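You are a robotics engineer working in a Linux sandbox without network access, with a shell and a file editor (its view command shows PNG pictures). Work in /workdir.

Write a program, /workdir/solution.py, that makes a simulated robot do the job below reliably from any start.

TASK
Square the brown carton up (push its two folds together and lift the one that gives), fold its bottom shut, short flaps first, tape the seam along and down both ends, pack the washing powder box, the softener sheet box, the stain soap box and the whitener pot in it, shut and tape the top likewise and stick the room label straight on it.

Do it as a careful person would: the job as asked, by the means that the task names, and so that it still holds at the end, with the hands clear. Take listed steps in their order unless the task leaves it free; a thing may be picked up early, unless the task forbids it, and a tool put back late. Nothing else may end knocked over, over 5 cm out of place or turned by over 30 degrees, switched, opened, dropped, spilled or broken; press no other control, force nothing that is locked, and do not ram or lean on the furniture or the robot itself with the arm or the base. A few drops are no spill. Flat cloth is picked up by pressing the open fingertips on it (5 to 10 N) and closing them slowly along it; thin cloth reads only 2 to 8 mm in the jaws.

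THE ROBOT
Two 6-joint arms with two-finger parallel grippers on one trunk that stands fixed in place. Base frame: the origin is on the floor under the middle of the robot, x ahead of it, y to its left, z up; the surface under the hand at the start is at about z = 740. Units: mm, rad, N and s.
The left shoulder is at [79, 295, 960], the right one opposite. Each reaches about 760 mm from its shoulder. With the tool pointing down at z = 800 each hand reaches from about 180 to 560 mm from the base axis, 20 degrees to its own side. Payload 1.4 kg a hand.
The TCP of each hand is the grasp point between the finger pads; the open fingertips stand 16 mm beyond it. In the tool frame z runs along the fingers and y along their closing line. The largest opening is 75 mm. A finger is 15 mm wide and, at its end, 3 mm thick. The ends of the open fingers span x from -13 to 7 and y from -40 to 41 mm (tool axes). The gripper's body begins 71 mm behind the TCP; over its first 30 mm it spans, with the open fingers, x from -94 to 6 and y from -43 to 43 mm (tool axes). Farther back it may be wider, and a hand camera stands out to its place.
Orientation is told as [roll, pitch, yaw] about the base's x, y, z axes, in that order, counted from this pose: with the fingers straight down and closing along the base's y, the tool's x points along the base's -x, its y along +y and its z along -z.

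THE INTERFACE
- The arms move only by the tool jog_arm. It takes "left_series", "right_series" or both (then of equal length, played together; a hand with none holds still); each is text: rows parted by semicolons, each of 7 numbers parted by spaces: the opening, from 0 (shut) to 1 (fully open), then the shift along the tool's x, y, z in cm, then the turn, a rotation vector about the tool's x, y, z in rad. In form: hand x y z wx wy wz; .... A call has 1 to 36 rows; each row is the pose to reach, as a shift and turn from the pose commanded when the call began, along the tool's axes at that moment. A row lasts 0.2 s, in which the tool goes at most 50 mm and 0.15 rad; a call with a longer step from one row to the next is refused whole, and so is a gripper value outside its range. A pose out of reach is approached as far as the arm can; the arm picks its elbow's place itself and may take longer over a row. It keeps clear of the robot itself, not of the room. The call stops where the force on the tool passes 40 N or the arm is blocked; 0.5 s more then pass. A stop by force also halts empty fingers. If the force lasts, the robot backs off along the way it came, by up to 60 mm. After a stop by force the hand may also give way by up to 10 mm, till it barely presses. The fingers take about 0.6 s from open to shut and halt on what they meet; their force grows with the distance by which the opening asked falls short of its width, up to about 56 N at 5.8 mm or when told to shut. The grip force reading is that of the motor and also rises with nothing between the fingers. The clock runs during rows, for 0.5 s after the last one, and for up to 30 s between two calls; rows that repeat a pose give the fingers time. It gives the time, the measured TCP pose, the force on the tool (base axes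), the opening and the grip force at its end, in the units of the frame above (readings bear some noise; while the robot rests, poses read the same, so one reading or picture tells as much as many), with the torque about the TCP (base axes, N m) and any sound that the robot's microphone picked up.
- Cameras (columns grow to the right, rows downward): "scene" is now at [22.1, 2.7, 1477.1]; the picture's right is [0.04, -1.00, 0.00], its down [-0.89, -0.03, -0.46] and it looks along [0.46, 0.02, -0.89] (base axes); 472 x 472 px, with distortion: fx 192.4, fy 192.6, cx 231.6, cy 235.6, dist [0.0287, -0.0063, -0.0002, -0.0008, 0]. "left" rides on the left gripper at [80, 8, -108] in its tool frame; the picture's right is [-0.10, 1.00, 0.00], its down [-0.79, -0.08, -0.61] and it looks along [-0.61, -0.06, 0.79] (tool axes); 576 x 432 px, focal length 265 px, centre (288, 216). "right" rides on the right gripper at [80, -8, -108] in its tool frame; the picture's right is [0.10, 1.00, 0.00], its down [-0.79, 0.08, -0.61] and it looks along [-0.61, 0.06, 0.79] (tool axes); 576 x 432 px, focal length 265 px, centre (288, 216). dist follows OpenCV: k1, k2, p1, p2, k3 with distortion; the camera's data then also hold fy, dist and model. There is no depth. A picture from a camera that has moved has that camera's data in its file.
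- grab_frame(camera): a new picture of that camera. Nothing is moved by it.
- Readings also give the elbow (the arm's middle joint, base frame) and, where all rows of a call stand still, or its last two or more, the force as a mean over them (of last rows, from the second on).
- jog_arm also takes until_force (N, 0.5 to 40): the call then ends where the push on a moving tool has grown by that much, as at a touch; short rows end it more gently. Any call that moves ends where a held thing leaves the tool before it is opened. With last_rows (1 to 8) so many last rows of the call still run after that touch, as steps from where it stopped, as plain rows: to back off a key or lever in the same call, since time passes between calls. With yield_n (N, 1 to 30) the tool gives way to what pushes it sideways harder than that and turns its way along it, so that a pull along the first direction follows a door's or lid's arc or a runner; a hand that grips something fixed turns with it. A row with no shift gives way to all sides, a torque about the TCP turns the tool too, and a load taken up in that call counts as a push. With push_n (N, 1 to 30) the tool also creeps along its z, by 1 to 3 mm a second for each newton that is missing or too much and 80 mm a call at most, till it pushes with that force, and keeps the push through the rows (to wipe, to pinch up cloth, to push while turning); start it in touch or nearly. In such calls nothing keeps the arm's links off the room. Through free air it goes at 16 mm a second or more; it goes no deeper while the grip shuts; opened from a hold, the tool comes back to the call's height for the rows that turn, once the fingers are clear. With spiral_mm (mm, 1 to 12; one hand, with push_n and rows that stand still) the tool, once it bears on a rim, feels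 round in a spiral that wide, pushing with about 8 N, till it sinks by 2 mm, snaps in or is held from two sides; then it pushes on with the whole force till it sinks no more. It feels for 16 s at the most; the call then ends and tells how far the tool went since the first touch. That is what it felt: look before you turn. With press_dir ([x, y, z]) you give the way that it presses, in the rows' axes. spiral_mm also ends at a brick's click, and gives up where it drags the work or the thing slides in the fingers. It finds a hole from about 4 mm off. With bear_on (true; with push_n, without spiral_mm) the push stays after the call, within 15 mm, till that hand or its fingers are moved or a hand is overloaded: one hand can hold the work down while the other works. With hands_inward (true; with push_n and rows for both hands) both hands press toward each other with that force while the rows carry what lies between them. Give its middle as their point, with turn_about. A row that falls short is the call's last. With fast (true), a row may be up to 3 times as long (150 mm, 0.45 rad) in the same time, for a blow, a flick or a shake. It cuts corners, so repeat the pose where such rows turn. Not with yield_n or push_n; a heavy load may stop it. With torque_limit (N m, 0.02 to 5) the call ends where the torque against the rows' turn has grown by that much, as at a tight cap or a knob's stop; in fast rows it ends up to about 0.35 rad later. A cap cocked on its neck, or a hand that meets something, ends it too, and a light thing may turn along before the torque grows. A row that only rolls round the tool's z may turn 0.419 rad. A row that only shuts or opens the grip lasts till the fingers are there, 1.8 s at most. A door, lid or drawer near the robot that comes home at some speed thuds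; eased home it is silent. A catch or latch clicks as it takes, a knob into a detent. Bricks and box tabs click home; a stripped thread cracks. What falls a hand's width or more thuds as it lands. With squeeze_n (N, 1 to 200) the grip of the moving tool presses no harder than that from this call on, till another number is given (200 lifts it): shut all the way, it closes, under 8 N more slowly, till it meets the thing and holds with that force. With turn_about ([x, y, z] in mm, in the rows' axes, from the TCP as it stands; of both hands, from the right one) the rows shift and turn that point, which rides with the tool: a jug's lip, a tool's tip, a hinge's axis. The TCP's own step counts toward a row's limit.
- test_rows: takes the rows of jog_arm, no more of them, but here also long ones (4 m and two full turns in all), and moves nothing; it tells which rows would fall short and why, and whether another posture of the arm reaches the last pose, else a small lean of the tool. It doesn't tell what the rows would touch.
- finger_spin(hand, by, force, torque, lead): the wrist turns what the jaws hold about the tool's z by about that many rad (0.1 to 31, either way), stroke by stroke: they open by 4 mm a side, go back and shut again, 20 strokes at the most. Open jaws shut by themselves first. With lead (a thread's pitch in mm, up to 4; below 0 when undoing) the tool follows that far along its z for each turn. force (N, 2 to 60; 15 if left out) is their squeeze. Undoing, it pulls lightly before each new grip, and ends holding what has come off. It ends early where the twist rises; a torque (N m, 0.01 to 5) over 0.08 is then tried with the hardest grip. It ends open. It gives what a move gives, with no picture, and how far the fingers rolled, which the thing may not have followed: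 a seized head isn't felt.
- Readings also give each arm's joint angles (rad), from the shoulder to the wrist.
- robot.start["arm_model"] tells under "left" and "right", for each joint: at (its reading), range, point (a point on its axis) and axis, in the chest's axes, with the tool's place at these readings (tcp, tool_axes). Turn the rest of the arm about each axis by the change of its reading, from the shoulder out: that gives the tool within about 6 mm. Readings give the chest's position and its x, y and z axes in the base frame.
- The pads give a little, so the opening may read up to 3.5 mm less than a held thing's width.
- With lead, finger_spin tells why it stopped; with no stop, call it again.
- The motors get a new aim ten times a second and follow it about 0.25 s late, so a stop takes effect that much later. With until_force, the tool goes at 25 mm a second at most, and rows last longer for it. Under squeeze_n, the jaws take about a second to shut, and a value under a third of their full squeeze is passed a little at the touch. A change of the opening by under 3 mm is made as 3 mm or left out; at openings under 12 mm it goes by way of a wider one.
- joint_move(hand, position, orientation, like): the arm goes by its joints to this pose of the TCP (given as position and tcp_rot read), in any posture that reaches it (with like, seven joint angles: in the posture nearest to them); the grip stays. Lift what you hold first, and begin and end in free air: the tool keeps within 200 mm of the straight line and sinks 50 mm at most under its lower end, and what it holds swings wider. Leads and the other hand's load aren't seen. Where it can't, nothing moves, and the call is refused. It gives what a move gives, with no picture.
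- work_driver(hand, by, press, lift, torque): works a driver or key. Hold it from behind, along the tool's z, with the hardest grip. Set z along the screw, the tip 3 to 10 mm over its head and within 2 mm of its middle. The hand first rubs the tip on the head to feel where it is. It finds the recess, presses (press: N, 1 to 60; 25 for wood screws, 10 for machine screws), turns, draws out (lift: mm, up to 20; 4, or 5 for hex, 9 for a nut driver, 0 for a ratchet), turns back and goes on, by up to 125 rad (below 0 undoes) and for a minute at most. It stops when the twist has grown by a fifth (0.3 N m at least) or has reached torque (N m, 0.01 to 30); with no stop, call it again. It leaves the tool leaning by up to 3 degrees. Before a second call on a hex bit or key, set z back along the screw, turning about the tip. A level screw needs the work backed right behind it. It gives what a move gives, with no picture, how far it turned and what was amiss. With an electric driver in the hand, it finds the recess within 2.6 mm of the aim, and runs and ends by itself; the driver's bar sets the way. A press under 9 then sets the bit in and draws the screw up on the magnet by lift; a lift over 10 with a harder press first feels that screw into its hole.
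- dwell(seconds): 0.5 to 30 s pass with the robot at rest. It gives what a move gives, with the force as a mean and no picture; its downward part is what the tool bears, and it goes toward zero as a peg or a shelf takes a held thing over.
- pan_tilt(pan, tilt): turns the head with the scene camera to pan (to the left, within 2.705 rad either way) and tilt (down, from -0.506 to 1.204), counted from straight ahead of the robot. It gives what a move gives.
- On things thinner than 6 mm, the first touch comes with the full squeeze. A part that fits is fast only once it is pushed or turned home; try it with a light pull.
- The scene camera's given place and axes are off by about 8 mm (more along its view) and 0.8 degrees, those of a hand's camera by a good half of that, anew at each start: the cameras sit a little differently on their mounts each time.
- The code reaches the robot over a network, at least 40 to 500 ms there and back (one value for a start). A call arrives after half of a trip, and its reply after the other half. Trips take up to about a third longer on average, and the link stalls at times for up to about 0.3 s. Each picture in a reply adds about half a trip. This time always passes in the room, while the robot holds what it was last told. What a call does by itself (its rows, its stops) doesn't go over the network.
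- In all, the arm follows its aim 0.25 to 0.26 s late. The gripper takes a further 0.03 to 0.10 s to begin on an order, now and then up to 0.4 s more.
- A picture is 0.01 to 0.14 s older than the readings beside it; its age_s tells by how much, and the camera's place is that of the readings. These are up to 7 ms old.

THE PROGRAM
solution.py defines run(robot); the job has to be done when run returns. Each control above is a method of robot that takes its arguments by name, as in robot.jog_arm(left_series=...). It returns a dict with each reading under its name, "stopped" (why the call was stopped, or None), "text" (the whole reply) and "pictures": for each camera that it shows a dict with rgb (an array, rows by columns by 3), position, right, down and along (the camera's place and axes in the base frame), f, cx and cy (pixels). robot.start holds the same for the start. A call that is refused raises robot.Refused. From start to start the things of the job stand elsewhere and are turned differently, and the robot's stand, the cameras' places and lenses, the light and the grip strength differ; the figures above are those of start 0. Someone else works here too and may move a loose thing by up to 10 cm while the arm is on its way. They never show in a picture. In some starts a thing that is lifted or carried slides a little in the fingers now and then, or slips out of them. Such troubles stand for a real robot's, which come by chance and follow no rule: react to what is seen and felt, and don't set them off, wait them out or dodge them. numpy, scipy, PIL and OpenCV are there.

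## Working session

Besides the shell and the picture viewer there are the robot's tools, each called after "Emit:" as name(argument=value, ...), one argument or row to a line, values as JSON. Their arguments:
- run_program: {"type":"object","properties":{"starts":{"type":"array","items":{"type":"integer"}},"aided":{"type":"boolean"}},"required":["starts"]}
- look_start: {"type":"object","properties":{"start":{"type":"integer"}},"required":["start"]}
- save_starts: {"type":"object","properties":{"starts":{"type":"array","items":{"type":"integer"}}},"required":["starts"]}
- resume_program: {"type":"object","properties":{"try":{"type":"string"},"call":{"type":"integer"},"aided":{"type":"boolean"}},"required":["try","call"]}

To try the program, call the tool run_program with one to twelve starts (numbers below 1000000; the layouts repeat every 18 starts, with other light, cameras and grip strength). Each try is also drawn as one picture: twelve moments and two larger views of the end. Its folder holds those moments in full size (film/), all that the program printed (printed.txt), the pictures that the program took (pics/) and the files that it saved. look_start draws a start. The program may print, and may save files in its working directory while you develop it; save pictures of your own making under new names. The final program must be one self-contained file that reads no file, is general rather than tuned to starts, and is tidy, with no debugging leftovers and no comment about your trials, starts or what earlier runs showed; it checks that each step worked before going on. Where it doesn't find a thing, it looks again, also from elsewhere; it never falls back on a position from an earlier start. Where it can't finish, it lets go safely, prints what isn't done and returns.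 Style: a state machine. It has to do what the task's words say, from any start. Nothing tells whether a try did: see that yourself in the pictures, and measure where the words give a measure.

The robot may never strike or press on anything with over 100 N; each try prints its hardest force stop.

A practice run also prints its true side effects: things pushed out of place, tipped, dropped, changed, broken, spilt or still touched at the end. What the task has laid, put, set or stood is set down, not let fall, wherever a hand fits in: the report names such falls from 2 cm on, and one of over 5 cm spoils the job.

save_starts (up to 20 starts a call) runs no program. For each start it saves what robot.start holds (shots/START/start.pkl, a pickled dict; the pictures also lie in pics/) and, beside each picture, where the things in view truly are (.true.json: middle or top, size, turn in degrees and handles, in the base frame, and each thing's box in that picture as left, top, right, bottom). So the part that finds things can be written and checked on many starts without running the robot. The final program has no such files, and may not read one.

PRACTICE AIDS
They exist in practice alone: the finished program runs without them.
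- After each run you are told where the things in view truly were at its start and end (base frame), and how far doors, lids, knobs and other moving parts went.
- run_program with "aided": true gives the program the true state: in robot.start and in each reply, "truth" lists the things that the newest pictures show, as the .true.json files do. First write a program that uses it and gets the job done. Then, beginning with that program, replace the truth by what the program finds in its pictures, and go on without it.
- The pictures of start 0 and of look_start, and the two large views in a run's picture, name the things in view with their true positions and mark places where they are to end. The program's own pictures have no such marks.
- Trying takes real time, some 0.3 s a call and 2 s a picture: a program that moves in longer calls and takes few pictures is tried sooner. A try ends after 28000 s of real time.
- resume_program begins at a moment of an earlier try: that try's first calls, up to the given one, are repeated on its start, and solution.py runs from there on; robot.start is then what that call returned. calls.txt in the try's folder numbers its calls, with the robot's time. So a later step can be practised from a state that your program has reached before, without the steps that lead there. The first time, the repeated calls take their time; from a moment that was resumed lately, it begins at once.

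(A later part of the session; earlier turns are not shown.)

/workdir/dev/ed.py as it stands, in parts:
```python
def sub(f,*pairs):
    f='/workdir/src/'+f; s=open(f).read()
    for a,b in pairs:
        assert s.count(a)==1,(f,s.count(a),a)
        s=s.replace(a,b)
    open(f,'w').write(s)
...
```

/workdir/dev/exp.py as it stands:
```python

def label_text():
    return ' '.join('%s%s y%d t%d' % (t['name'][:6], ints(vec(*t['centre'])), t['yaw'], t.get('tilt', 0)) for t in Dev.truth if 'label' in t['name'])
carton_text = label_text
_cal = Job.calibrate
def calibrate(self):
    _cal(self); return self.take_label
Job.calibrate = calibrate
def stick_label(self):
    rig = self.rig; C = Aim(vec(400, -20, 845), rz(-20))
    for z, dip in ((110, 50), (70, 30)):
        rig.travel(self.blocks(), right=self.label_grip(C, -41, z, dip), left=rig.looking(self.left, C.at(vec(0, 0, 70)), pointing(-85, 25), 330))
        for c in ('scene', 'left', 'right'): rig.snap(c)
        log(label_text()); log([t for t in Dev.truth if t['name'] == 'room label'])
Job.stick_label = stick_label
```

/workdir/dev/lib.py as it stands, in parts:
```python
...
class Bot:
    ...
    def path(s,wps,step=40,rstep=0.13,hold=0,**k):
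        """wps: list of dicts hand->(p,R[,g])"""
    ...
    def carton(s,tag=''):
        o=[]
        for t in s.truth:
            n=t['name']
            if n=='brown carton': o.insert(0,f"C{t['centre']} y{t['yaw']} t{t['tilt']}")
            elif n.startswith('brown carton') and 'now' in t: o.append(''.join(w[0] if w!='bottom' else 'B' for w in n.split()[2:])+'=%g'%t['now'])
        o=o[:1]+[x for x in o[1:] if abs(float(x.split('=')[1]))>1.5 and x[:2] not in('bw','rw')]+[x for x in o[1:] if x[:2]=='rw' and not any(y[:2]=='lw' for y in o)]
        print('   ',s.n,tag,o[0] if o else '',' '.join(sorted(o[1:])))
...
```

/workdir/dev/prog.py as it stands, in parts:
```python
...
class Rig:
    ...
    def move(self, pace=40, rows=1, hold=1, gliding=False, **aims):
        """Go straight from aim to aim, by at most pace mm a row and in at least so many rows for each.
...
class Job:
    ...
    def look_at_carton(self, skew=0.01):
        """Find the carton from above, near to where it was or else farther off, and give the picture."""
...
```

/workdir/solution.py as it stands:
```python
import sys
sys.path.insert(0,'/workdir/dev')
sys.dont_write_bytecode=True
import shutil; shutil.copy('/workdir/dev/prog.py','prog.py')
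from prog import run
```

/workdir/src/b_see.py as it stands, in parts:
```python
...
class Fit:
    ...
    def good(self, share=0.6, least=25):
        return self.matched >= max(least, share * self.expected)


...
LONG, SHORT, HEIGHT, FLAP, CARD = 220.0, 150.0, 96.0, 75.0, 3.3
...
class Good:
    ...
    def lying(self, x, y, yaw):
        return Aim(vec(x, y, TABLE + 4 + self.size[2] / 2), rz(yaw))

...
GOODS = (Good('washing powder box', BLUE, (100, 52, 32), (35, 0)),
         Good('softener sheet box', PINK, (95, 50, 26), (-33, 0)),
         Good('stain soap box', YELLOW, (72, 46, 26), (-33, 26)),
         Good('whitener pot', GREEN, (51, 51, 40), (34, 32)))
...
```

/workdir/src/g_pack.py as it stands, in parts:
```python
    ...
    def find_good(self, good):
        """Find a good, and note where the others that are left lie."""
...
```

```bash
cd /workdir && wc -l src/*.py && cat src/g_pack.py
```

```text
   312 src/a_core.py
   436 src/b_see.py
   247 src/c_rig.py
   608 src/d_job.py
   312 src/e_tape.py
   110 src/f_turn.py
   234 src/g_pack.py
   119 src/h_label.py
    73 src/y_recover.py
     8 src/z_run.py
  2459 total

    # ------------------------------------------------------------ packing

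    def look_into_carton(self):
        """Find the open carton as the left hand sees it."""
        rig = self.rig
        rig.travel(self.blocks(), left=rig.looking(self.left, self.carton.at(-30, 0, 50), tool(0, -15, -25), 330))
        views = [rig.snap('left'), rig.snap('scene')]
        carton, fit = self.see_carton(views, self.carton, (15, 15, 6, 0.01),
                                      grid((-30, 0, 30), (-30, 0, 30), (-10, 0, 10), [0]), [NEAR])
        if not fit.good(0.3):
            raise Trouble('the open carton is not as it should be')
        self.carton = carton
        return views

    def see_good(self, view, good):
        """Where a good lies in a picture: x, y and yaw, or None."""
        def scene(x):
            pose = good.lying(*x[:3]).shifted(x[3] * UP)
            if good.round:
                return [(view, placed(prism(good.top(), 10), pose.p, pose.R), good.colour)]
            return [(view, placed([good.top()], pose.p, pose.R), (PRINTED, good.colour))]

        best, guess = 0.3, None
        for points in view.patches(good.colour, TABLE + good.size[2], 250, 0.35)[:3]:
            places = good.lying(*points.mean(0)[:2], 0).p + grid(range(-60, 61, 5), range(-60, 61, 5), [0])
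            for yaw in range(-90, 90, 180 if good.round else 10):
                likeness = good.likeness(view, places, yaw)
                if likeness.max() > best:
                    best, guess = likeness.max(), np.r_[places[likeness.argmax(), :2], yaw, 0]
        if guess is None:
            return None
        if view.from_above:
            return fit_outlines(scene, guess, (5, 5, 5, 0.01), (3, 3)).x[:3]
        fit = fit_outlines(scene, guess, (6, 6, 5, 5), (8, 5, 4, 3))
        return fit.x[:3] if fit.good(0.3, 10) else None

    def find_good(self, good):
        """Find a good, and note where the others that are left lie."""
        def see(view):
            self.places.update({other: self.see_good(view, other) for other in GOODS[len(self.packed):]
                                if self.places.get(other) is None})
            return self.places[good]

        self.park('left')
        self.places.clear()
        self.search(good.name, see, self.left, ((380, 330), (560, 300), (420, 120)))
        if self.goods_middle is None:
            self.goods_middle = np.mean([place[:2] for place in self.places.values() if place is not None], axis=0)

    def goods_but(self, good):
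        """Blocks for the other goods that have been seen lying about."""
        poses = {other: other.lying(*place) for other, place in self.places.items()
                 if other not in (good, *self.packed) and place is not None}
        return [Block(pose.p, pose.R, vec(*other.size) / 2) for other, pose in poses.items()]

    def grip_for(self, good):
        """The hold across a good that the arm reaches and that leans most nearly as it must in the carton, or None."""
        blocks, place = self.rig.fixed + [TABLE_TOP, replace(self.carton, upper=(0, 0, 0, 0)).bulk()], self.places[good]
        others = [replace(panel, half=panel.half + 6) for panel in self.carton.panels()] + self.goods_but(good)
        tips = good.lying(*place).at(UP * (good.size[2] / 2 - (22 if good.round else 16)))
        options = []
        for turn, lean, roll in grid(range(0, 360, 20 if good.round else 180), range(-47, 29, 5), (0, -8, 8, -13, 13)):
            Y = rz(place[2] + turn)
            aim = put(tips + Y @ EX * (good.size[0] - good.size[1]) / 5, Y @ tool(roll, lean),
                      min(OPEN, good.size[1] + 22))
            options.append((abs(lean - PACK_LEAN) + 2 * abs(roll) + abs(wrap(place[2] + turn + 20)) / 30, aim))
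        options.sort(key=lambda option: option[0])
        for berth in (24, 13):
            for _, aim in options:
                if (self.left.room(aim, blocks) > 4 and self.left.room(aim.shifted(25 * UP), blocks + others) > 4
                        and self.left.room(aim.shifted(70 * UP), blocks + others) > 4
                        and PLATFORM.distance(np.vstack(self.left.hand_parts(aim))).min() > berth):
                    return aim
        return None

    def shift_good(self):
        """Slide a good that the fingers cannot get round into the clear, under a fingertip."""
        rig, good = self.rig, GOODS[len(self.packed)]
        self.tries['shift_good'] += 1
        if self.tries['shift_good'] > TRIES:
            raise Trouble(f'the {good.name} is out of reach')
        pose, others = good.lying(*self.places[good]), self.goods_but(good)
        rim = pose.p + (good.rim(0) - 10 * UP) @ pose.R.T

        def gap(by):
            return min([35] + [other.distance(rim + by).min() for other in others])

        def cost(by):
            return 0.3 * norm((pose.p + by)[:2] - self.goods_middle) - gap(by) - min(8, gap(by / 3), gap(by / 1.5))

        by = min((rz(way) @ EX * far for way, far in grid(range(0, 360, 30), (30, 50))), key=cost)
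        top, blocks = pose.at(good.size[2] / 2 * UP) - 6 * unit(by), rig.fixed + self.carton.panels() + others
        ends = top + 25 * UP, top + 25 * UP + by
        R = max((tool(0, lean, yaw) for lean, yaw in grid((-15, 5, -35, 25), (0, 35, -35, 70))),
                key=lambda R: min(20, *(self.left.room(put(end, R, CLOSED), blocks) for end in ends)))
        rig.travel(self.blocks(), left=put(top + 80 * UP, R, CLOSED))
        rig.follow(1, left=[put(top + 40 * UP, R, CLOSED), put(top + 15 * UP, R, CLOSED)])
        rig.follow(1, pressing=True, left=[put(top + by * t, R, CLOSED, 2.5 * (t > 0) * unit(by) - 5 * UP)
                                           for t in np.linspace(0, 1, 5)])
        rig.move(rows=2, hold=0, left=[self.left.now().shifted(rise * UP, gap=CLOSED) for rise in (5, 90)])
        self.places.clear()
        return self.pick_good

    def look_at_good(self, good, aim):
        """See a good from above its hold; tells whether it lies about where it was thought to."""
        rig, guess, aside = self.rig, self.places[good], (0, 25, -25)[self.tries['pick_good'] % 3]
        looks = [aim.shifted(rise * UP + aim.R @ vec(back, aside, -25), gap=OPEN)
                 for rise, back in ((70, 22), (85, 10), (100, 0))]
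        rig.travel(self.blocks(), left=max(looks, key=lambda look: min(20, self.left.room(look, rig.fixed))))
        place = self.places[good] = self.see_good(rig.snap('left'), good)
        if place is None:
            raise Trouble(f'the {good.name} is not where it was')
        return norm(place[:2] - guess[:2]) < 25 and (good.round or abs(wrap(place[2] - guess[2], 180)) < 20)

    def pick_good(self):
        """Take the next good from where it lies."""
        rig, good = self.rig, GOODS[len(self.packed)]
        if self.places.get(good) is None:
            self.find_good(good)
        looks, sure = 0, False
        while (aim := self.grip_for(good)) and not sure and looks < 3:
            looks, sure = looks + 1, self.look_at_good(good, aim)
        if aim is None:
            return self.shift_good
        rig.move(pace=25, hold=0, left=aim.shifted(35 * UP))
        for way, repeats in (([aim.shifted(25 * UP), aim], 0), ([aim], 1)):
            rig.follow(repeats, left=way)
            if self.left.now().p[2] > aim.p[2] + 8:
                raise Trouble(f'a finger came down on the {good.name}')
        rig.grip(self.left, GOODS_SQUEEZE)
        hand, pose = self.left.now(), good.lying(*self.places[good])
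        ahead = np.cross(hand.R[:, 1], UP)
        self.good_hold = hold = hand.inverse().carry(Aim(pose.p, frame(np.cross(ahead, hand.R[:, 1]), ahead)))
        hold.p[1] = 0
        self.left.carry(hold.p + good.corners() @ hold.R.T, 1.0, hold.p)
        self.places[good] = None
        self.check_holding(good)
        rig.move(pace=20, left=self.left.aim.shifted(70 * UP))
        self.check_holding(good)
        return self.stow_good

    def check_holding(self, good):
        if abs(self.left.width - good.size[1] + 1) > 6:
            self.left.carry()
            raise Trouble(f'the {good.name} is not in the hand')

    def stow_good(self):
        """Put the good into the carton: two lie side by side out of the far flap's way, and two on them."""
        rig, good, hold = self.rig, GOODS[len(self.packed)], self.good_hold
        carton, (aside, under) = self.carton, good.seat
        lean = np.clip(np.degrees(np.arcsin(hold.R[0, 2])), -12 - under / 6, -7)

        def over(rise, gap=PINCH, press=0):
            high = ramp(rise + under, 90, 225)
            R = carton.R @ rx(np.sign(aside) * 12) @ tool(0, lean + (-30 - lean) * high)
            foot = carton.at(-14 - 23 * high, aside * (1 - 0.6 * ramp(rise, 45, 100)),
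                             under + rise - FLOOR)
            depth = (R @ hold.p)[2] - (self.left.carried @ R.T)[:, 2].min()
            return put(foot + depth * UP, R, gap, -press * UP, hold.p)

        rig.travel(self.blocks(), left=over(225 - under))
        self.check_holding(good)
        rig.move(pace=25, hold=0, left=[over(160 - under), over(100)])
        rig.follow(1, left=[over(70), over(45)])
        rig.follow(left=[over(22, press=0.5), over(8, press=1), over(0, press=3)], rows=3, pressing=True)
        self.check_holding(good)
        way_out = [over(rise, good.size[1] + 9) for rise in (0, 45, 100, 160 - under, 225 - under)]
        self.left.carry()
        rig.move(rows=3, left=replace(self.left.now(), gap=way_out[0].gap))
        rig.move(pace=25, hold=0, left=way_out[1:])
        return self.check_good

    def check_good(self):
        """Count the good as packed if its colour shows in the carton's mouth."""
        good, area = GOODS[len(self.packed)], 0
        for view in self.look_into_carton():
            mouth = placed([oblong(-LONG / 2, -SHORT / 2, LONG / 2, SHORT / 2, LID + 16)], self.carton.centre,
                           self.carton.R)
            pixels = view.share(good.colour)[view.paint(mouth) > view.hidden] > 0.42
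            area += pixels.sum() * (view.depth(self.carton.centre) / view.focal[0]) ** 2
        if area > 1200:
            self.packed.append(good)
        if len(self.packed) < len(GOODS):
            return self.pick_good
        self.finish('packing the four goods')
        return self.hold_far_flap

    # ------------------------------------------------------------ shutting the top

    def fold_short_top_flaps(self):
        """The goods leave no room to crease the near flap, which therefore springs back part of the way."""
        self.fold_near_flap(FOLD_FROM_OUTSIDE)
        self.fold_far_flap()
        self.leave_short_flaps(58)
        return self.fold_right_top_flap

    def fold_right_top_flap(self):
        """Fold one long flap, while the left hand keeps the near flap down and the carton in its place."""
        rig = self.rig

        def over(up, force=0):
            return put(self.carton.flap_point(LEFT, 0, up, -62), self.carton.R @ tool(0, -8), 64, -force * UP)

        way = self.on_long_flap('right', LONG_FOLD)
        rig.travel([LOW_THINGS] + self.carton.panels(), left=over(100), right=way.pop(0))
        rig.move(pace=25, hold=0, left=over(50))
        rig.follow(1, left=[over(30), over(12, 3), over(-5, 4)])
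        self.pinch_flap(self.left)
        self.work_against(self.left, way, patience=1)
        self.work_against(self.left, self.on_long_flap('right', LONG_HOLDING), pressing=True)
        free = self.left.now().shifted(self.carton.R @ vec(0, 8, 3), gap=26)
        rig.move(rows=3, hold=0, gliding=True, left=free)
        rig.move(pace=25, hold=0, left=free.shifted(105 * UP))
        self.carton = replace(self.carton, upper=(90, 90, 90, 0))
        return self.fold_left_top_flap

    def hold_right_top_flap(self):
        """Press the right long flap down again."""
        self.look_at_carton()
        way = self.on_long_flap('right', ((30, 90, 0), (38, 62, 0), (44, 42, 1), (48, 26, 2), (48, 14, 3)))
        self.rig.travel([LOW_THINGS] + self.carton.panels(), right=way.pop(0))
        self.rig.follow(1, right=way)
        if self.right.now().at(TIP)[2] > way[-1].at(TIP)[2] + 15:
            raise Trouble('the right long flap does not go down')
        self.rig.follow(pressing=True, right=self.on_long_flap('right', LONG_HOLDING))
        return self.fold_left_top_flap

    def fold_left_top_flap(self):
        """Fold the other long flap, while the right hand presses on the first one."""
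        way = self.on_long_flap('left', LONG_FOLD)
        self.rig.travel([LOW_THINGS] + self.carton.panels(), left=way.pop(0))
        self.work_against(self.right, way, patience=1, repeats=1)
        return self.leave_long_flaps()
```

```bash
cd /workdir && cat src/y_recover.py src/z_run.py && sed -n 1,140p src/d_job.py
```

```text
    # ------------------------------------------------------------ trouble

    def advance(self, step):
        """Do a step and give the next one. After trouble, that is one from which the job can be taken up again."""
        try:
            return step()
        except (Trouble, ValueError, cv2.error) as trouble:
            print(f'{step.__name__}: {trouble}')
        self.tries[step.__name__] += 1
        hopeless = self.tries[step.__name__] > TRIES
        if step == self.give_up:
            return None if hopeless else step
        if step == self.back_off:
            return self.give_up if hopeless else step
        self.resume = self.give_up if hopeless else self.remedy(step)
        return self.back_off

    def remedy(self, step):
        """The step to go on with after this one went wrong."""
        if self.left.taken_at:
            return self.stow_good
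        if self.right.taken_at:
            return self.lay_gun_down if step not in (self.take_label, self.stick_label) else self.stick_label
        remedies = {
            self.survey: (self.calibrate, self.place_flat, self.open_carton),
            self.hang_tube: (self.stand_up, self.square_up),
            self.hold_long_flap: (self.fold_short_flaps, self.fold_long_flaps, self.fold_short_top_flaps,
                                  self.fold_right_top_flap, self.hold_right_top_flap),
            self.hold_right_top_flap if self.packed else self.fold_long_flaps: (self.hold_long_flap,
                                                                                self.fold_left_top_flap),
            self.after_taping: (self.tape_far_end, self.tape_seam, self.tape_near_end, self.lay_gun_down),
            self.check_turn: (self.tip_over, self.turn_upright),
            self.tip_over: (self.check_turn,),
            self.hold_far_flap: (self.bend_near_flap_out,),
            self.check_good: (self.shift_good, self.pick_good, self.stow_good),
            self.press_label: (self.take_label, self.stick_label)}
        return next((remedy for remedy, steps in remedies.items() if step in steps), step)

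    def draw_back(self, *arms):
        """Stop pushing, let go of all but what is carried, and lift the hands as far as they have room."""
        self.rig.move(rows=4, **{arm.name: replace(arm.now(), gap=arm.aim.gap if arm.taken_at or arm.aim.gap == CLOSED
                                                   else OPEN) for arm in arms})
        for arm in sorted(arms, key=lambda arm: arm.side):
            here = arm.aim
            if here.p[2] < TABLE + 260:
                ways = [[here.shifted(30 * UP), here.shifted(vec(ahead, 0, rise))]
                        for rise in (130, 100, 70, 40) for ahead in (0, -30, 30)]
                way = max(ways, key=lambda way: min(12, arm.room(way[1], self.rig.fixed)))
                with suppress(Trouble):
                    self.rig.move(pace=25, **{arm.name: way})

    def back_off(self):
        """Take away the hands, but for those that must keep their hold for the step that follows."""
        holding = {self.take_tube: self.left, self.hang_tube: self.right}.get(self.resume)
        free = [arm for arm in self.rig.arms.values() if arm is not holding]
        self.places.clear()
        self.draw_back(*free)
        self.stand_back(*(arm.name for arm in free))
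        if self.resume == self.stow_good:
            self.look_at_carton()
        return self.resume

    def give_up(self):
        """Set down what is carried where it was taken, and leave the job as it is, with the hands clear."""
        for name, arm in self.rig.arms.items():
            if arm.taken_at:
                self.rig.travel(self.blocks(), **{name: arm.taken_at.shifted(80 * UP)})
                self.rig.move(pace=20, **{name: arm.taken_at})
                arm.carry()
        self.draw_back(self.left, self.right)
        self.park()
        return None


def run(robot):
    job = Job(robot)
    step = job.get_ready
    while step:
        step = job.advance(step)
    print('Not done: ' + '; '.join(job.to_do) + '.' if job.to_do else 'The job is done.')

# ---------------------------------------------------------------- the job

FOLD = (LONG + SHORT) / 2 - 1
STANDING = TABLE + FLAP + HEIGHT / 2
CREASE_LEAN = {NEAR: 24, FAR: 14}
# A finger's way over the near flap: inward, up, opening, lean and force.
FOLD_DOWN = ((18, 50, OPEN, 31, 3), (30, 43, OPEN, 29, 4), (40, 31, OPEN, 27, 4.5), (47, 16, OPEN, 25, 4.5),
             (48, 0, OPEN, 24, 4), (46, -9, 64, 24, 5), (44, -9, 53, 24, 5))
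FOLD_FROM_UPRIGHT = ((-38, 60, OPEN, 35, 0), (-8, 55, OPEN, 35, 0), (7, 53, OPEN, 33, 2)) + FOLD_DOWN
FOLD_FROM_OUTSIDE = ((-88, 62, CLOSED, 0, 0), (-86, 20, CLOSED, 0, 0), (-58, 26, CLOSED, 0, 2), (-42, 42, CLOSED, 5, 3),
                     (-24, 50, CLOSED, 12, 3), (-8, 54, 30, 22, 3), (7, 53, 60, 28, 3)) + FOLD_DOWN
# The same over the far flap: inward, up, opening, tilt and force.
FAR_FOLD = ((-30, 98, 20, 52, 0), (-32, 64, CLOSED, 38, 0), (-12, 62, CLOSED, 36, 0), (8, 61, CLOSED, 34, 3),
            (25, 57, CLOSED, 30, 4), (38, 50, CLOSED, 26, 4.5), (48, 40, CLOSED, 21, 4.5), (55, 27, CLOSED, 15, 4.5),
            (57, 13, CLOSED, 10, 4.5), (55, 1, 25, 8, 4.5))
OFF_FLAP = ((53, 25, OPEN, 0, 6), (70, 95, OPEN, 3, 42), (45, 100, CLOSED, 3, 48))
LONG_FOLD = ((-35, 66, 0), (-12, 65, 0), (0, 65, 2), (12, 65, 4), (24, 62, 5), (36, 54, 5), (45, 43, 5), (51, 30, 5),
             (54, 16, 5), (53, 4, 5))
LONG_HOLDING = ((45, 4, 10), (42, 4, 16))
LID = HEIGHT / 2 + 4
END = LONG / 2 + 14
GUN_WEIGHT, GRIP_STIFFNESS, TAPE_PRESS = 4.0, 35.0, 8.0
CLAMP_FORCE, GOODS_SQUEEZE = 4.0, 14
PACK_LEAN, FLOOR = -11, HEIGHT / 2 - 3
HANDLE = vec(-50, -17, 0)
DRAG_GRIP = Aim(vec(-74, -17, 3), tool(0, 8))
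WORK_GRIP = Aim(HANDLE + 8 * vec(sin(15), 0, -cos(15)), frame(vec(sin(15), 0, -cos(15)), EX))
SEEN_TIPS = np.array([(4.3, -39.1, 16), (4.3, 39.1, 16)])
TRIES = 6
PARTS = ('squaring the carton up', 'folding its bottom shut', 'taping its bottom', 'packing the four goods',
         'shutting its top', 'taping its top', 'sticking the label on straight')


class Job:
    """The steps of the job. Each step checks its result and returns the step that comes next."""

    def __init__(self, robot):
        self.rig = Rig(robot)
        self.left, self.right = self.rig.left, self.rig.right
        self.flat = None
        self.sightings = []
        self.carton = None
        self.marked, self.busy = False, np.zeros((0, 2))
        self.spot = vec(400, -35, TABLE)
        self.pinched_at = 20
        self.label = None
        self.gun_home = None
        self.gun_rest = None
        self.hold = None
        self.roller_shift, self.give = np.zeros(3), np.zeros(3)
        self.brace = None
        self.laid = None
        self.packed = []
        self.good_hold = None
        self.places, self.goods_middle = {}, None
        self.tries = Counter()
        self.resume = None
        self.to_do = list(PARTS)

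    # ------------------------------------------------------------ getting ready

    def finish(self, part):
        if part in self.to_do:
            self.to_do.remove(part)

    def blocks(self):
        return [LOW_THINGS] + ([self.carton.bulk()] if self.carton else [])

    def park(self, *names):
        self.rig.travel(self.blocks(), **{name: replace(self.rig.parked(name), gap=self.rig.arms[name].aim.gap)
                                          for name in names or self.rig.arms})

    def search(self, name, see, arm, spots):
        """Look for a thing from above and, if need be, at these spots with a hand's camera."""
        rig = self.rig
        found = see(rig.snap('scene'))
        for x, y in spots:
            if found is None:
                aim = rig.looking(arm, vec(x, y, TABLE), tool(0, -22, -30 * arm.side), 400)
                rig.travel(self.blocks(), **{arm.name: aim})
                found = see(rig.snap(arm.name))
        if found is None:
            raise Trouble(f'the {name} is not to be seen')
        return found

    def get_ready(self):
        self.rig.call('pan_tilt', pan=0, tilt=HEAD_TILT)
        self.rig.unsure.update(self.rig.arms)
        self.park()
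        self.rig.whites['scene'] = table_grey([self.rig.snap('scene')])
        return self.survey

    @staticmethod
    def see_flat(view):
        """Where the flat carton lies in a picture: x, y and yaw, or None."""
        def scene(x):
            return [(view.nudged(vec(0, 0, x[3], 0, 0, 0)), flat_faces(*x[:3]), CARD_FACE)]

        def slots(x):
            lines = grid([*range(-112, -55, 6), *range(58, 115, 6)], range(27, 44, 2), [12]) @ rz(x[2]).T
            light = view.sample(view.brightness(), view.project(lines + (x[0], x[1], TABLE))).reshape(-1, 9)
            return np.median(np.ptp(light, axis=1))

        for points in view.patches(BROWN, TABLE + 12, 35000)[:3]:
            (x, y), (a, b), angle = cv2.minAreaRect(points[:, :2].astype(np.float32))
            around = grid(range(-45, 31, 15), range(-60, 61, 15), range(-12, 13, 6), [0])
            around += x, y, wrap(angle + 90 * (a > b), 180), 0
            fit = fit_outlines(scene, best_overlap(scene, around), (20, 20, 6, 8),
                               (16, 12, 8, 5, 3, 3)[2 * view.from_above:])
            if fit.good(0.45, 14):
                turned = np.r_[fit.x[:2], wrap(fit.x[2] + 180)]
                return turned if slots(turned) > 1.5 * slots(fit.x) else fit.x[:3]
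        return None

    def find_flat(self):
        self.flat = self.search('flat carton', self.see_flat, self.left, ((400, 0), (330, 120), (480, 120)))

    def calibration_aims(self, arm, count):
        """Poses that show the flat carton from very different postures."""
        middle = vec(*self.flat[:2], TABLE)
        aims = [self.rig.looking(arm, middle, pointing(-arm.side * azimuth, dip, roll), distance)
                for azimuth, dip, roll, distance in grid((0, 35, 70, 100), (30, 50, 70), (-80, -40, 0, 40, 80),
                                                         (320, 400))]
        aims = [aim for aim in aims if arm.room(aim, self.rig.fixed + self.blocks()) > 30
                and PLATFORM.distance(np.linspace(aim.at(arm.camera()), middle - 70 * EX, 20)).min() > 15]
        angles = np.array([joints_for(arm.side, aim.p, aim.R)[0] for aim in aims]) * (2, 2, 2, 1, 1, 0.6)
        apart = np.linalg.norm(angles[:, None] - angles, axis=2)
        chosen = [int(apart.sum(1).argmin())]
        while len(chosen) < count:
            chosen.append(int(apart[chosen].min(0).argmax()))
        order = min(itertools.permutations(chosen), key=lambda way: apart[way[:-1], way[1:]].sum())
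        return [aims[i] for i in order]

    def photograph_flat(self, count):
        """Pictures of the flat carton from all cameras."""
        rig, views = self.rig, {}
        for name, arm in rig.arms.items():
            views[name], lags = [], []
            for aim in self.calibration_aims(arm, count):
```

```bash
cd /workdir && cat src/f_turn.py && grep -n "class Carton" -A75 src/b_see.py && cat dev/ed.py
```

```text
    # ------------------------------------------------------------ turning the carton over

    def look_at_carton(self, skew=0.01):
        """Find the carton from above, near to where it was or else farther off, and give the picture."""
        view = self.rig.snap('scene')
        for reach in (1, 4):
            steps = np.arange(-reach, reach + 1)
            carton, fit = self.see_carton([view], self.carton, (20, 20, 10, 0.01 if self.packed else skew),
                                          grid(30 * steps, 30 * steps, 12 * steps, [0]))
            if fit.good(0.35) and norm(carton.centre - self.carton.centre) < 45 * reach:
                self.carton = carton
                return view
        raise Trouble('the carton is not as it should be')

    def clamp(self, place, yaw, out=0, force=0):
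        """The shut fingers of both hands on the long walls. They only hold there if they are nearly level."""
        aims = {}
        for name, arm in self.rig.arms.items():
            side = rz(yaw) @ EY * arm.side
            R = frame(vec(0, -arm.side * cos(24), -sin(24)), UP) @ rz(10 * arm.side)
            options = [put(place + side * (SHORT / 2 + 6 + out), rz(turn) @ ry(-lean) @ R, CLOSED, -force * side)
                       for turn, lean in ((yaw, 60), (0, 60), (0, 53), (0, 45))]
            aims[name] = max(options, key=lambda aim: min(3, arm.room(aim)))
        return aims

    def tip_over(self):
        """Lift the carton's near end between both hands, and roll it over its far flap onto its far end."""
        rig = self.rig
        self.park('right')
        self.look_at_carton()
        axle, yaw = vec(-55, 0, -2), self.carton.yaw
        start, edge = self.carton.at(*axle), vec(LONG / 2 + CARD, 0, TABLE - STANDING)
        goal = vec(430, self.spot[1], TABLE + edge[0])
        foot = goal + ry(90) @ edge

        def rolled(angle, lift):
            return self.clamp(foot + ry(angle) @ (axle - edge) + lift * UP, -3, 0, CLAMP_FORCE)

        rig.travel(self.blocks(), **self.clamp(start + 70 * UP, yaw, 60))
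        rig.move(hold=0, **self.clamp(start, yaw, 30))
        rig.follow(1, **{name: [aim] for name, aim in self.clamp(start, yaw, 10).items()})
        for aims in (*(self.clamp(start + rise * UP, yaw, 0, CLAMP_FORCE) for rise in (0, 30, 60, 80, 100)),
                     rolled(58, 14), rolled(50, 6), *(rolled(angle, -5) for angle in (54, 63, 72, 81, 90))):
            rig.track(rows=4, pressing=True, **aims)
        end = foot + ry(90) @ (axle - edge)
        rig.move(rows=4, hold=0, **self.clamp(end, -3, 5))
        rig.move(rows=3, hold=0, **self.clamp(end + 10 * UP, -3, 70))
        self.stand_back()
        return self.check_turn

    def check_turn(self):
        """Go on from the way that the carton lies, which its dark mouth tells: on its end, upright or bottom up."""
        view, shut, rim = self.rig.snap('scene'), (90, 90, 90, 90), HEIGHT / 2 + FLAP

        def find(x, z, R):
            return self.see_carton([view], Carton(vec(x, self.spot[1], TABLE + z), R, lower=shut), (20, 20, 10, 0.01),
                                   grid(range(-90, 91, 30), range(-60, 61, 30), (-12, 0, 12), [0]))

        def light(*axes):
            return view.light(self.carton.centre + grid(*axes) @ self.carton.R.T)

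        self.carton, fit = find(430, LONG / 2 + CARD, rz(-3) @ ry(-90))
        if fit.good(0.35) and light((65, 80), (-40, 0, 40), [rim]) < 0.6 * light([LONG / 2], (-50, 50), (0, 50, 100)):
            return self.turn_upright
        self.carton, fit = find(420, LID, LEVEL)
        if fit.good(0.35) and light((-60, 0, 60), (-45, 0, 45), [rim]) < 0.6:
            return self.hold_far_flap
        self.carton = Carton(vec(*self.carton.centre[:2], STANDING), self.carton.R, upper=shut)
        raise Trouble('the carton did not turn over')

    def turn_upright(self):
        """Take the carton by its upper flap and set it down on its taped bottom."""
        rig, tube = self.rig, self.carton
        self.take_upper_flap(tube)
        place = self.free_place(vec(420, -20), (10, 40), [(-140, -115, 125, 115)])
        upright = replace(tube, centre=vec(*place, TABLE + LID), R=rz(-15))
        self.swing_up(tube, replace(upright, centre=upright.centre + 35 * UP))
        rig.move(pace=15, right=self.flap_pinch(upright, PINCH))
        self.carton = upright
        self.look_at_carton()
        return self.bend_near_flap_out

    def hold_far_flap(self):
        """Take hold of the far flap of the upright carton."""
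        rig, self.pinched_at = self.rig, 10
        rig.settings = dict(squeeze_n=200)
        self.stand_back('left')
        self.look_at_carton()
        self.pinch_far_flap()
        self.look_into_carton()
        return self.fold_short_top_flaps if self.packed else self.bend_near_flap_out

    def bend_near_flap_out(self):
        """Bend the near flap outward, so that the hand's camera has room over the carton."""
        rig = self.rig
        rig.travel(self.blocks(), left=self.over_flap(NEAR, 35, 105, CLOSED, -8))
        rig.move(left=self.over_flap(NEAR, 30, 56, CLOSED, -8), hold=0)
        way = [self.over_flap(NEAR, inward, up, CLOSED, -8, 6, -force) for inward, up, force in
               ((8, 56, 0), (-10, 55, 2), (-26, 49, 3), (-39, 39, 4), (-49, 24, 4), (-54, 6, 4), (-54, -12, 4))]
        self.work_against(self.right, way, repeats=1)
        rig.wait(3)
        rig.move(pace=25, left=[self.over_flap(NEAR, -45, 35, CLOSED, -8), self.over_flap(NEAR, -20, 105, CLOSED, -8)])
        self.carton = replace(self.carton, upper=(-55, 0, 0, 0))
        self.let_go_of_flap()
        self.park('right')
        self.look_into_carton()
        if self.carton.upper[NEAR] > -35:
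            raise Trouble('the near flap sprang back')
        return self.pick_good
373:class Carton:
374-    """The opened carton: x runs along its long walls, z along the tube, and the flaps count from straight."""
375-    centre: np.ndarray
376-    R: np.ndarray
377-    corner: float = 90.0
378-    upper: tuple = (0, 0, 0, 0)
379-    lower: tuple = (0, 0, 0, 0)
380-
381-    @property
382-    def yaw(self):
383-        return heading(self.R[:, 1]) - 90
384-
385-    def at(self, x, y, z):
386-        return self.centre + self.R @ vec(x, y, z)
387-
388-    def wall(self, index):
389-        """The middle of a wall, its outward normal and its half length along it, in the carton's axes."""
390-        along = vec(sin(self.corner), cos(self.corner), 0)
391-        sign = 1 if index in (FAR, LEFT) else -1
392-        if index in (NEAR, FAR):
393-            return sign * along * LONG / 2, sign * EX, EY * SHORT / 2
394-        return sign * EY * SHORT / 2, sign * np.cross(UP, along), along * LONG / 2
395-
396-    def faces(self):
397-        faces = []
398-        for index in range(4):
399-            middle, normal, half = self.wall(index)
400-            rise = UP * HEIGHT / 2
401-            middle = middle + normal * CARD / 2
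402-            faces.append(np.array([middle - half - rise, middle + half - rise, middle + half + rise,
403-                                   middle - half + rise]))
404-            for sign, angle in ((1, self.upper[index]), (-1, self.lower[index])):
405-                hinge = middle + sign * (rise + UP * CARD * sin(angle) * (index in (RIGHT, LEFT)))
406-                end = hinge + FLAP * (sign * UP * cos(angle) - normal * sin(angle))
407-                faces.append(np.array([hinge - half, hinge + half, end + half, end - half]))
408-        return placed(faces, self.centre, self.R)
409-
410-    def roof(self):
411-        """The level faces on top, which catch the light."""
412-        faces = self.faces()
413-        top = max(face[:, 2].max() for face in faces)
414-        return [face for face in faces if face[:, 2].min() > top - 28]
415-
416-    def panels(self):
417-        blocks = []
418-        for a, b, _, d in self.faces():
419-            R = np.column_stack([unit(b - a), unit(d - a), unit(np.cross(b - a, d - a))])
420-            blocks.append(Block((b + d) / 2, R, vec(norm(b - a) / 2, norm(d - a) / 2, 1)))
421-        return blocks
422-
423-    def bulk(self):
424-        points = (np.vstack(self.faces()) - self.centre) @ self.R
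425-        low, high = points.min(0), points.max(0)
426-        return Block(self.centre + self.R @ (low + high) / 2, self.R, (high - low) / 2)
427-
428-    def flap_point(self, index, inward, up, along=0):
429-        """A point given from the middle of an upper flap's hinge; along counts to the left or ahead."""
430-        middle, normal, half = self.wall(index)
431-        return self.at(*(middle - normal * (inward + CARD / 2) + UP * (HEIGHT / 2 + up) + unit(half) * along))
432-
433-    def flap_push(self, index, inward, up):
434-        """The direction that turns an upper flap shut at that point."""
435-        return self.R @ unit(-self.wall(index)[1] * up - UP * inward)
436-
def sub(f,*pairs):
    f='/workdir/src/'+f; s=open(f).read()
    for a,b in pairs:
        assert s.count(a)==1,(f,s.count(a),a)
        s=s.replace(a,b)
    open(f,'w').write(s)
def cut(f,a,b,new):
    f='/workdir/src/'+f; s=open(f).read(); i=s.index(a); j=s.index(b,i) if b else len(s)
    open(f,'w').write(s[:i]+new+s[j:])
```

```bash
cd /workdir && grep -n "^LONG\|^GOODS\|LONG, SHORT" -A4 src/*.py | head -30 && python - <<'E'
import sys; sys.path.insert(0,'dev')
from ed import *
sub('g_pack.py',
("""        if self.places.get(good) is None:
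            self.find_good(good)
        looks, sure""","""        if self.places.get(good) is None:
            self.find_good(good)
        if self.carton.holds(good.lying(*self.places[good]).p):
            return self.count_good
        looks, sure"""),
("""        rig.move(pace=25, hold=0, left=way_out[1:])
        return self.check_good
""","""        rig.move(pace=25, hold=0, left=way_out[1:])
        self.stowed = good
        return self.check_good
"""),
('''        """Count the good as packed if its colour shows in the carton's mouth."""''',
 '''        """A good is packed if its colour shows in the carton's mouth, where glare may hide much of it."""'''),
("""        if area > 1200:
            self.packed.append(good)
        if len""","""        return self.count_good if area > (200 if self.stowed is good else 800) else self.pick_good

    def count_good(self):
        self.packed.append(GOODS[len(self.packed)])
        if len"""))
sub('b_see.py',
("""    def wall(self, index):
""","""    def holds(self, point):
        x, y, _ = (point - self.centre) @ self.R
        return abs(x) < LONG / 2 and abs(y) < SHORT / 2

    def wall(self, index):
"""))
sub('d_job.py',("        self.packed = []\n","        self.packed, self.stowed = [], None\n"))
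sub('y_recover.py',
("""        if self.resume == self.stow_good:
            self.look_at_carton()
""","""        if self.resume == self.stow_good:
            self.look_at_carton()
        elif self.resume == self.check_good:
            with suppress(Trouble):
                self.look_at_carton()
"""))
E
cat dev/build.py; python dev/build.py; grep -n "check_good" runs/146_start99/marks.txt runs/146_start117/marks.txt | head -20
```

```text
src/b_see.py:250:LONG, SHORT, HEIGHT, FLAP, CARD = 220.0, 150.0, 96.0, 75.0, 3.3
src/b_see.py-251-NEAR, FAR, RIGHT, LEFT = range(4)
src/b_see.py-252-
src/b_see.py-253-
src/b_see.py-254-def placed(faces, origin, R):
--
src/b_see.py:366:GOODS = (Good('washing powder box', BLUE, (100, 52, 32), (35, 0)),
src/b_see.py-367-         Good('softener sheet box', PINK, (95, 50, 26), (-33, 0)),
src/b_see.py-368-         Good('stain soap box', YELLOW, (72, 46, 26), (-33, 26)),
src/b_see.py-369-         Good('whitener pot', GREEN, (51, 51, 40), (34, 32)))
src/b_see.py-370-
--
src/d_job.py:18:LONG_FOLD = ((-35, 66, 0), (-12, 65, 0), (0, 65, 2), (12, 65, 4), (24, 62, 5), (36, 54, 5), (45, 43, 5), (51, 30, 5),
src/d_job.py-19-             (54, 16, 5), (53, 4, 5))
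src/d_job.py:20:LONG_HOLDING = ((45, 4, 10), (42, 4, 16))
src/d_job.py-21-LID = HEIGHT / 2 + 4
src/d_job.py-22-END = LONG / 2 + 14
src/d_job.py-23-GUN_WEIGHT, GRIP_STIFFNESS, TAPE_PRESS = 4.0, 35.0, 8.0
src/d_job.py-24-CLAMP_FORCE, GOODS_SQUEEZE = 4.0, 14
"""build.py [final | STOP_AT] [exp]: writes solution.py"""
import sys,glob
src=''.join(open(f).read() for f in sorted(glob.glob('/workdir/src/[a-y]_*.py')))
args=sys.argv[1:]; exp=open('/workdir/dev/exp.py').read() if 'exp' in args else ''
arg=([a for a in args if a!='exp' and ':' not in a]+[''])[0]; faults=([a for a in args if ':' in a]+[''])[0]
if arg=='final': out=src+open('/workdir/src/z_run.py').read()
else:
    open('/workdir/dev/prog.py','w').write(src+open('/workdir/dev/harness.py').read().replace('@STOP@',arg).replace('@FAULTS@',faults)+exp)
    out="import sys\nsys.path.insert(0,'/workdir/dev')\nsys.dont_write_bytecode=True\nimport shutil; shutil.copy('/workdir/dev/prog.py','prog.py')\nfrom prog import run\n"
open('/workdir/solution.py','w').write(out)
runs/146_start99/marks.txt:1:get_ready@0 survey@6 calibrate@9 survey@34 place_flat@37 calibrate@45 survey@76 slide_gun_aside@79 survey@92 place_flat@95 open_carton@103 take_tube@127 stand_up@132 square_up@134 fold_short_flaps@144 fold_long_flaps@192 take_gun@207 tape_far_end@219 tape_seam@243 tape_near_end@271 lay_gun_down@296 after_taping@302 tip_over@302 check_turn@323 turn_upright@324 bend_near_flap_out@331 pick_good@349 stow_good@361 check_good@371 pick_good@374 stow_good@383 check_good@393 pick_good@396 stow_good@405 check_good@415 pick_good@418 shift_good@421 pick_good@433 shift_good@436 pick_good@445 shift_good@447 back_off@450 check_good@454 back_off@457 check_good@460 back_off@463 check_good@466 back_off@469 check_good@472 back_off@475 check_good@478 back_off@481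 check_good@484 back_off@487 check_good@490 back_off@493 give_up@496
runs/146_start117/marks.txt:1:get_ready@0 survey@6 calibrate@9 survey@35 place_flat@38 calibrate@46 survey@78 slide_gun_aside@81 survey@95 place_flat@98 open_carton@98 take_tube@123 stand_up@128 square_up@130 fold_short_flaps@140 fold_long_flaps@188 take_gun@205 tape_far_end@217 tape_seam@240 tape_near_end@267 lay_gun_down@286 after_taping@292 tip_over@292 check_turn@313 turn_upright@314 bend_near_flap_out@321 pick_good@339 stow_good@351 check_good@361 pick_good@364 stow_good@372 check_good@381 pick_good@384 stow_good@392 check_good@402 pick_good@405 back_off@414 check_good@418 pick_good@421 shift_good@430 pick_good@441 shift_good@443 pick_good@452 shift_good@454 pick_good@466 shift_good@468 back_off@468 check_good@472 back_off@475 check_good@478 back_off@481 check_good@484 back_off@487 check_good@490 back_off@493 check_good@496 back_off@499 check_good@502 back_off@505 check_good@508 back_off@511 give_up@514
```

Emit:
resume_program(
  try="146_start99",
  call=418,
  aided=true,
)

```text
start 99: the program ran to its end; ended at 1427 s after 294 calls; force stops 0; side effects: none; picture: runs/147_start99/film.png
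truly, at the start (base frame, mm): brown carton middle [299.0, 5.0, 742.0], turned -90.0 degrees; washing powder box middle [227.0, 293.0, 760.0], turned -71.0 degrees; brown carton inside top [257.0, 5.0, 818.0], turned -90.0 degrees; softener sheet box middle [307.0, 320.0, 757.0], turned -71.0 degrees; stain soap box middle [379.0, 390.0, 757.0], turned -71.0 degrees; whitener pot middle [407.0, 309.0, 764.0], turned -71.0 degrees; room label middle [519.0, -370.0, 815.0], turned -90.0 degrees; brown carton left wall middle [299.0, 40.0, 748.0], turned to 2.0 degrees (shut 90.0, open 0.0); brown carton front bottom flap middle [213.0, 5.0, 742.0], turned to 0.0 degrees (shut 90.0, open 0.0); brown carton left bottom flap middle [217.0, 40.0, 748.0], turned to 0.0 degrees (shut 90.0, open 0.0); goods tray middle [310.0, 321.0, 746.0], turned -71.0 degrees; brown carton back wall middle [299.0, -145.0, 751.0], turned to 178.0 degrees (shut 90.0, open 0.0); brown carton back bottom flap middle [213.0, -145.0, 751.0], turned to 0.0 degrees (shut 90.0, open 0.0); brown carton left top flap middle [382.0, 40.0, 748.0], turned to 0.0 degrees (shut 90.0, open 0.0); brown carton front top flap middle [386.0, 5.0, 742.0], turned to 0.0 degrees (shut 90.0, open 0.0); brown carton back top flap middle [386.0, -145.0, 751.0], turned to 0.0 degrees (shut 90.0, open 0.0)
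truly, at the end (base frame, mm): brown carton middle [412.0, 4.0, 790.0], turned -14.0 degrees; washing powder box middle [390.0, -30.0, 762.0], turned -13.0 degrees; softener sheet box middle [376.0, -101.0, 759.0], turned -15.0 degrees; stain soap box middle [376.0, -97.0, 785.0], turned -104.0 degrees; whitener pot middle [392.0, -35.0, 798.0], turned -56.0 degrees; room label middle [402.0, -44.0, 840.0], turned -105.0 degrees; red tape gun middle [336.0, -388.0, 769.0], turned -9.0 degrees; goods tray middle [310.0, 321.0, 746.0], turned -71.0 degrees; label feeder middle [545.0, -370.0, 777.0], turned -90.0 degrees; brown carton back wall middle [381.0, -146.0, 790.0], turned to 92.4 degrees (shut 90.0, open 0.0); brown carton back top flap middle [390.0, -109.0, 838.0], turned to 90.2 degrees (shut 90.0, open 0.0)
truly, parts that move: brown carton left wall turns from 90 (shut) to 0 (open) degrees: 2 at the start, 2 to 135 on the way, 87.6 at the end; brown carton front bottom flap turns from 90 (shut) to 0 (open) degrees: 0 at the start, -12.8 to 90.4 on the way, 90 at the end; brown carton left bottom flap turns from 90 (shut) to 0 (open) degrees: 0 at the start, -19.2 to 145.1 on the way, 89.7 at the end; brown carton back wall turns from 90 (shut) to 0 (open) degrees: 178 at the start, 45 to 178 on the way, 92.4 at the end; brown carton back bottom flap turns from 90 (shut) to 0 (open) degrees: 0 at the start, -2.3 to 90.4 on the way, 90 at the end; brown carton left top flap turns from 90 (shut) to 0 (open) degrees: 0 at the start, -99.2 to 115.9 on the way, 90 at the end; brown carton front top flap turns from 90 (shut) to 0 (open) degrees: 0 at the start, -1.7 to 90.4 on the way, 90.3 at the end; brown carton back top flap turns from 90 (shut) to 0 (open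) degrees: 0 at the start, -0.3 to 90.3 on the way, 90.2 at the end
resume 146_start99/ck_418_pick_good.sig 0.008
pick_good: the whitener pot is not in the hand
stick_label@668 press_label@688 end@712 clock 1427 real 736 mid(396,-71,790) y-14 t90 room l[402,-44,840] y-105 t0 [839,840] TODO 0
```

```bash
cd /workdir && python dev/build.py final && awk 'length>120' solution.py; grep -n "Dev\.\|truth\|open(" solution.py; python -m pyflakes solution.py 2>/dev/null; python -c "import solution" && cp -r src bak/src_148
```

```text
(no output)
```

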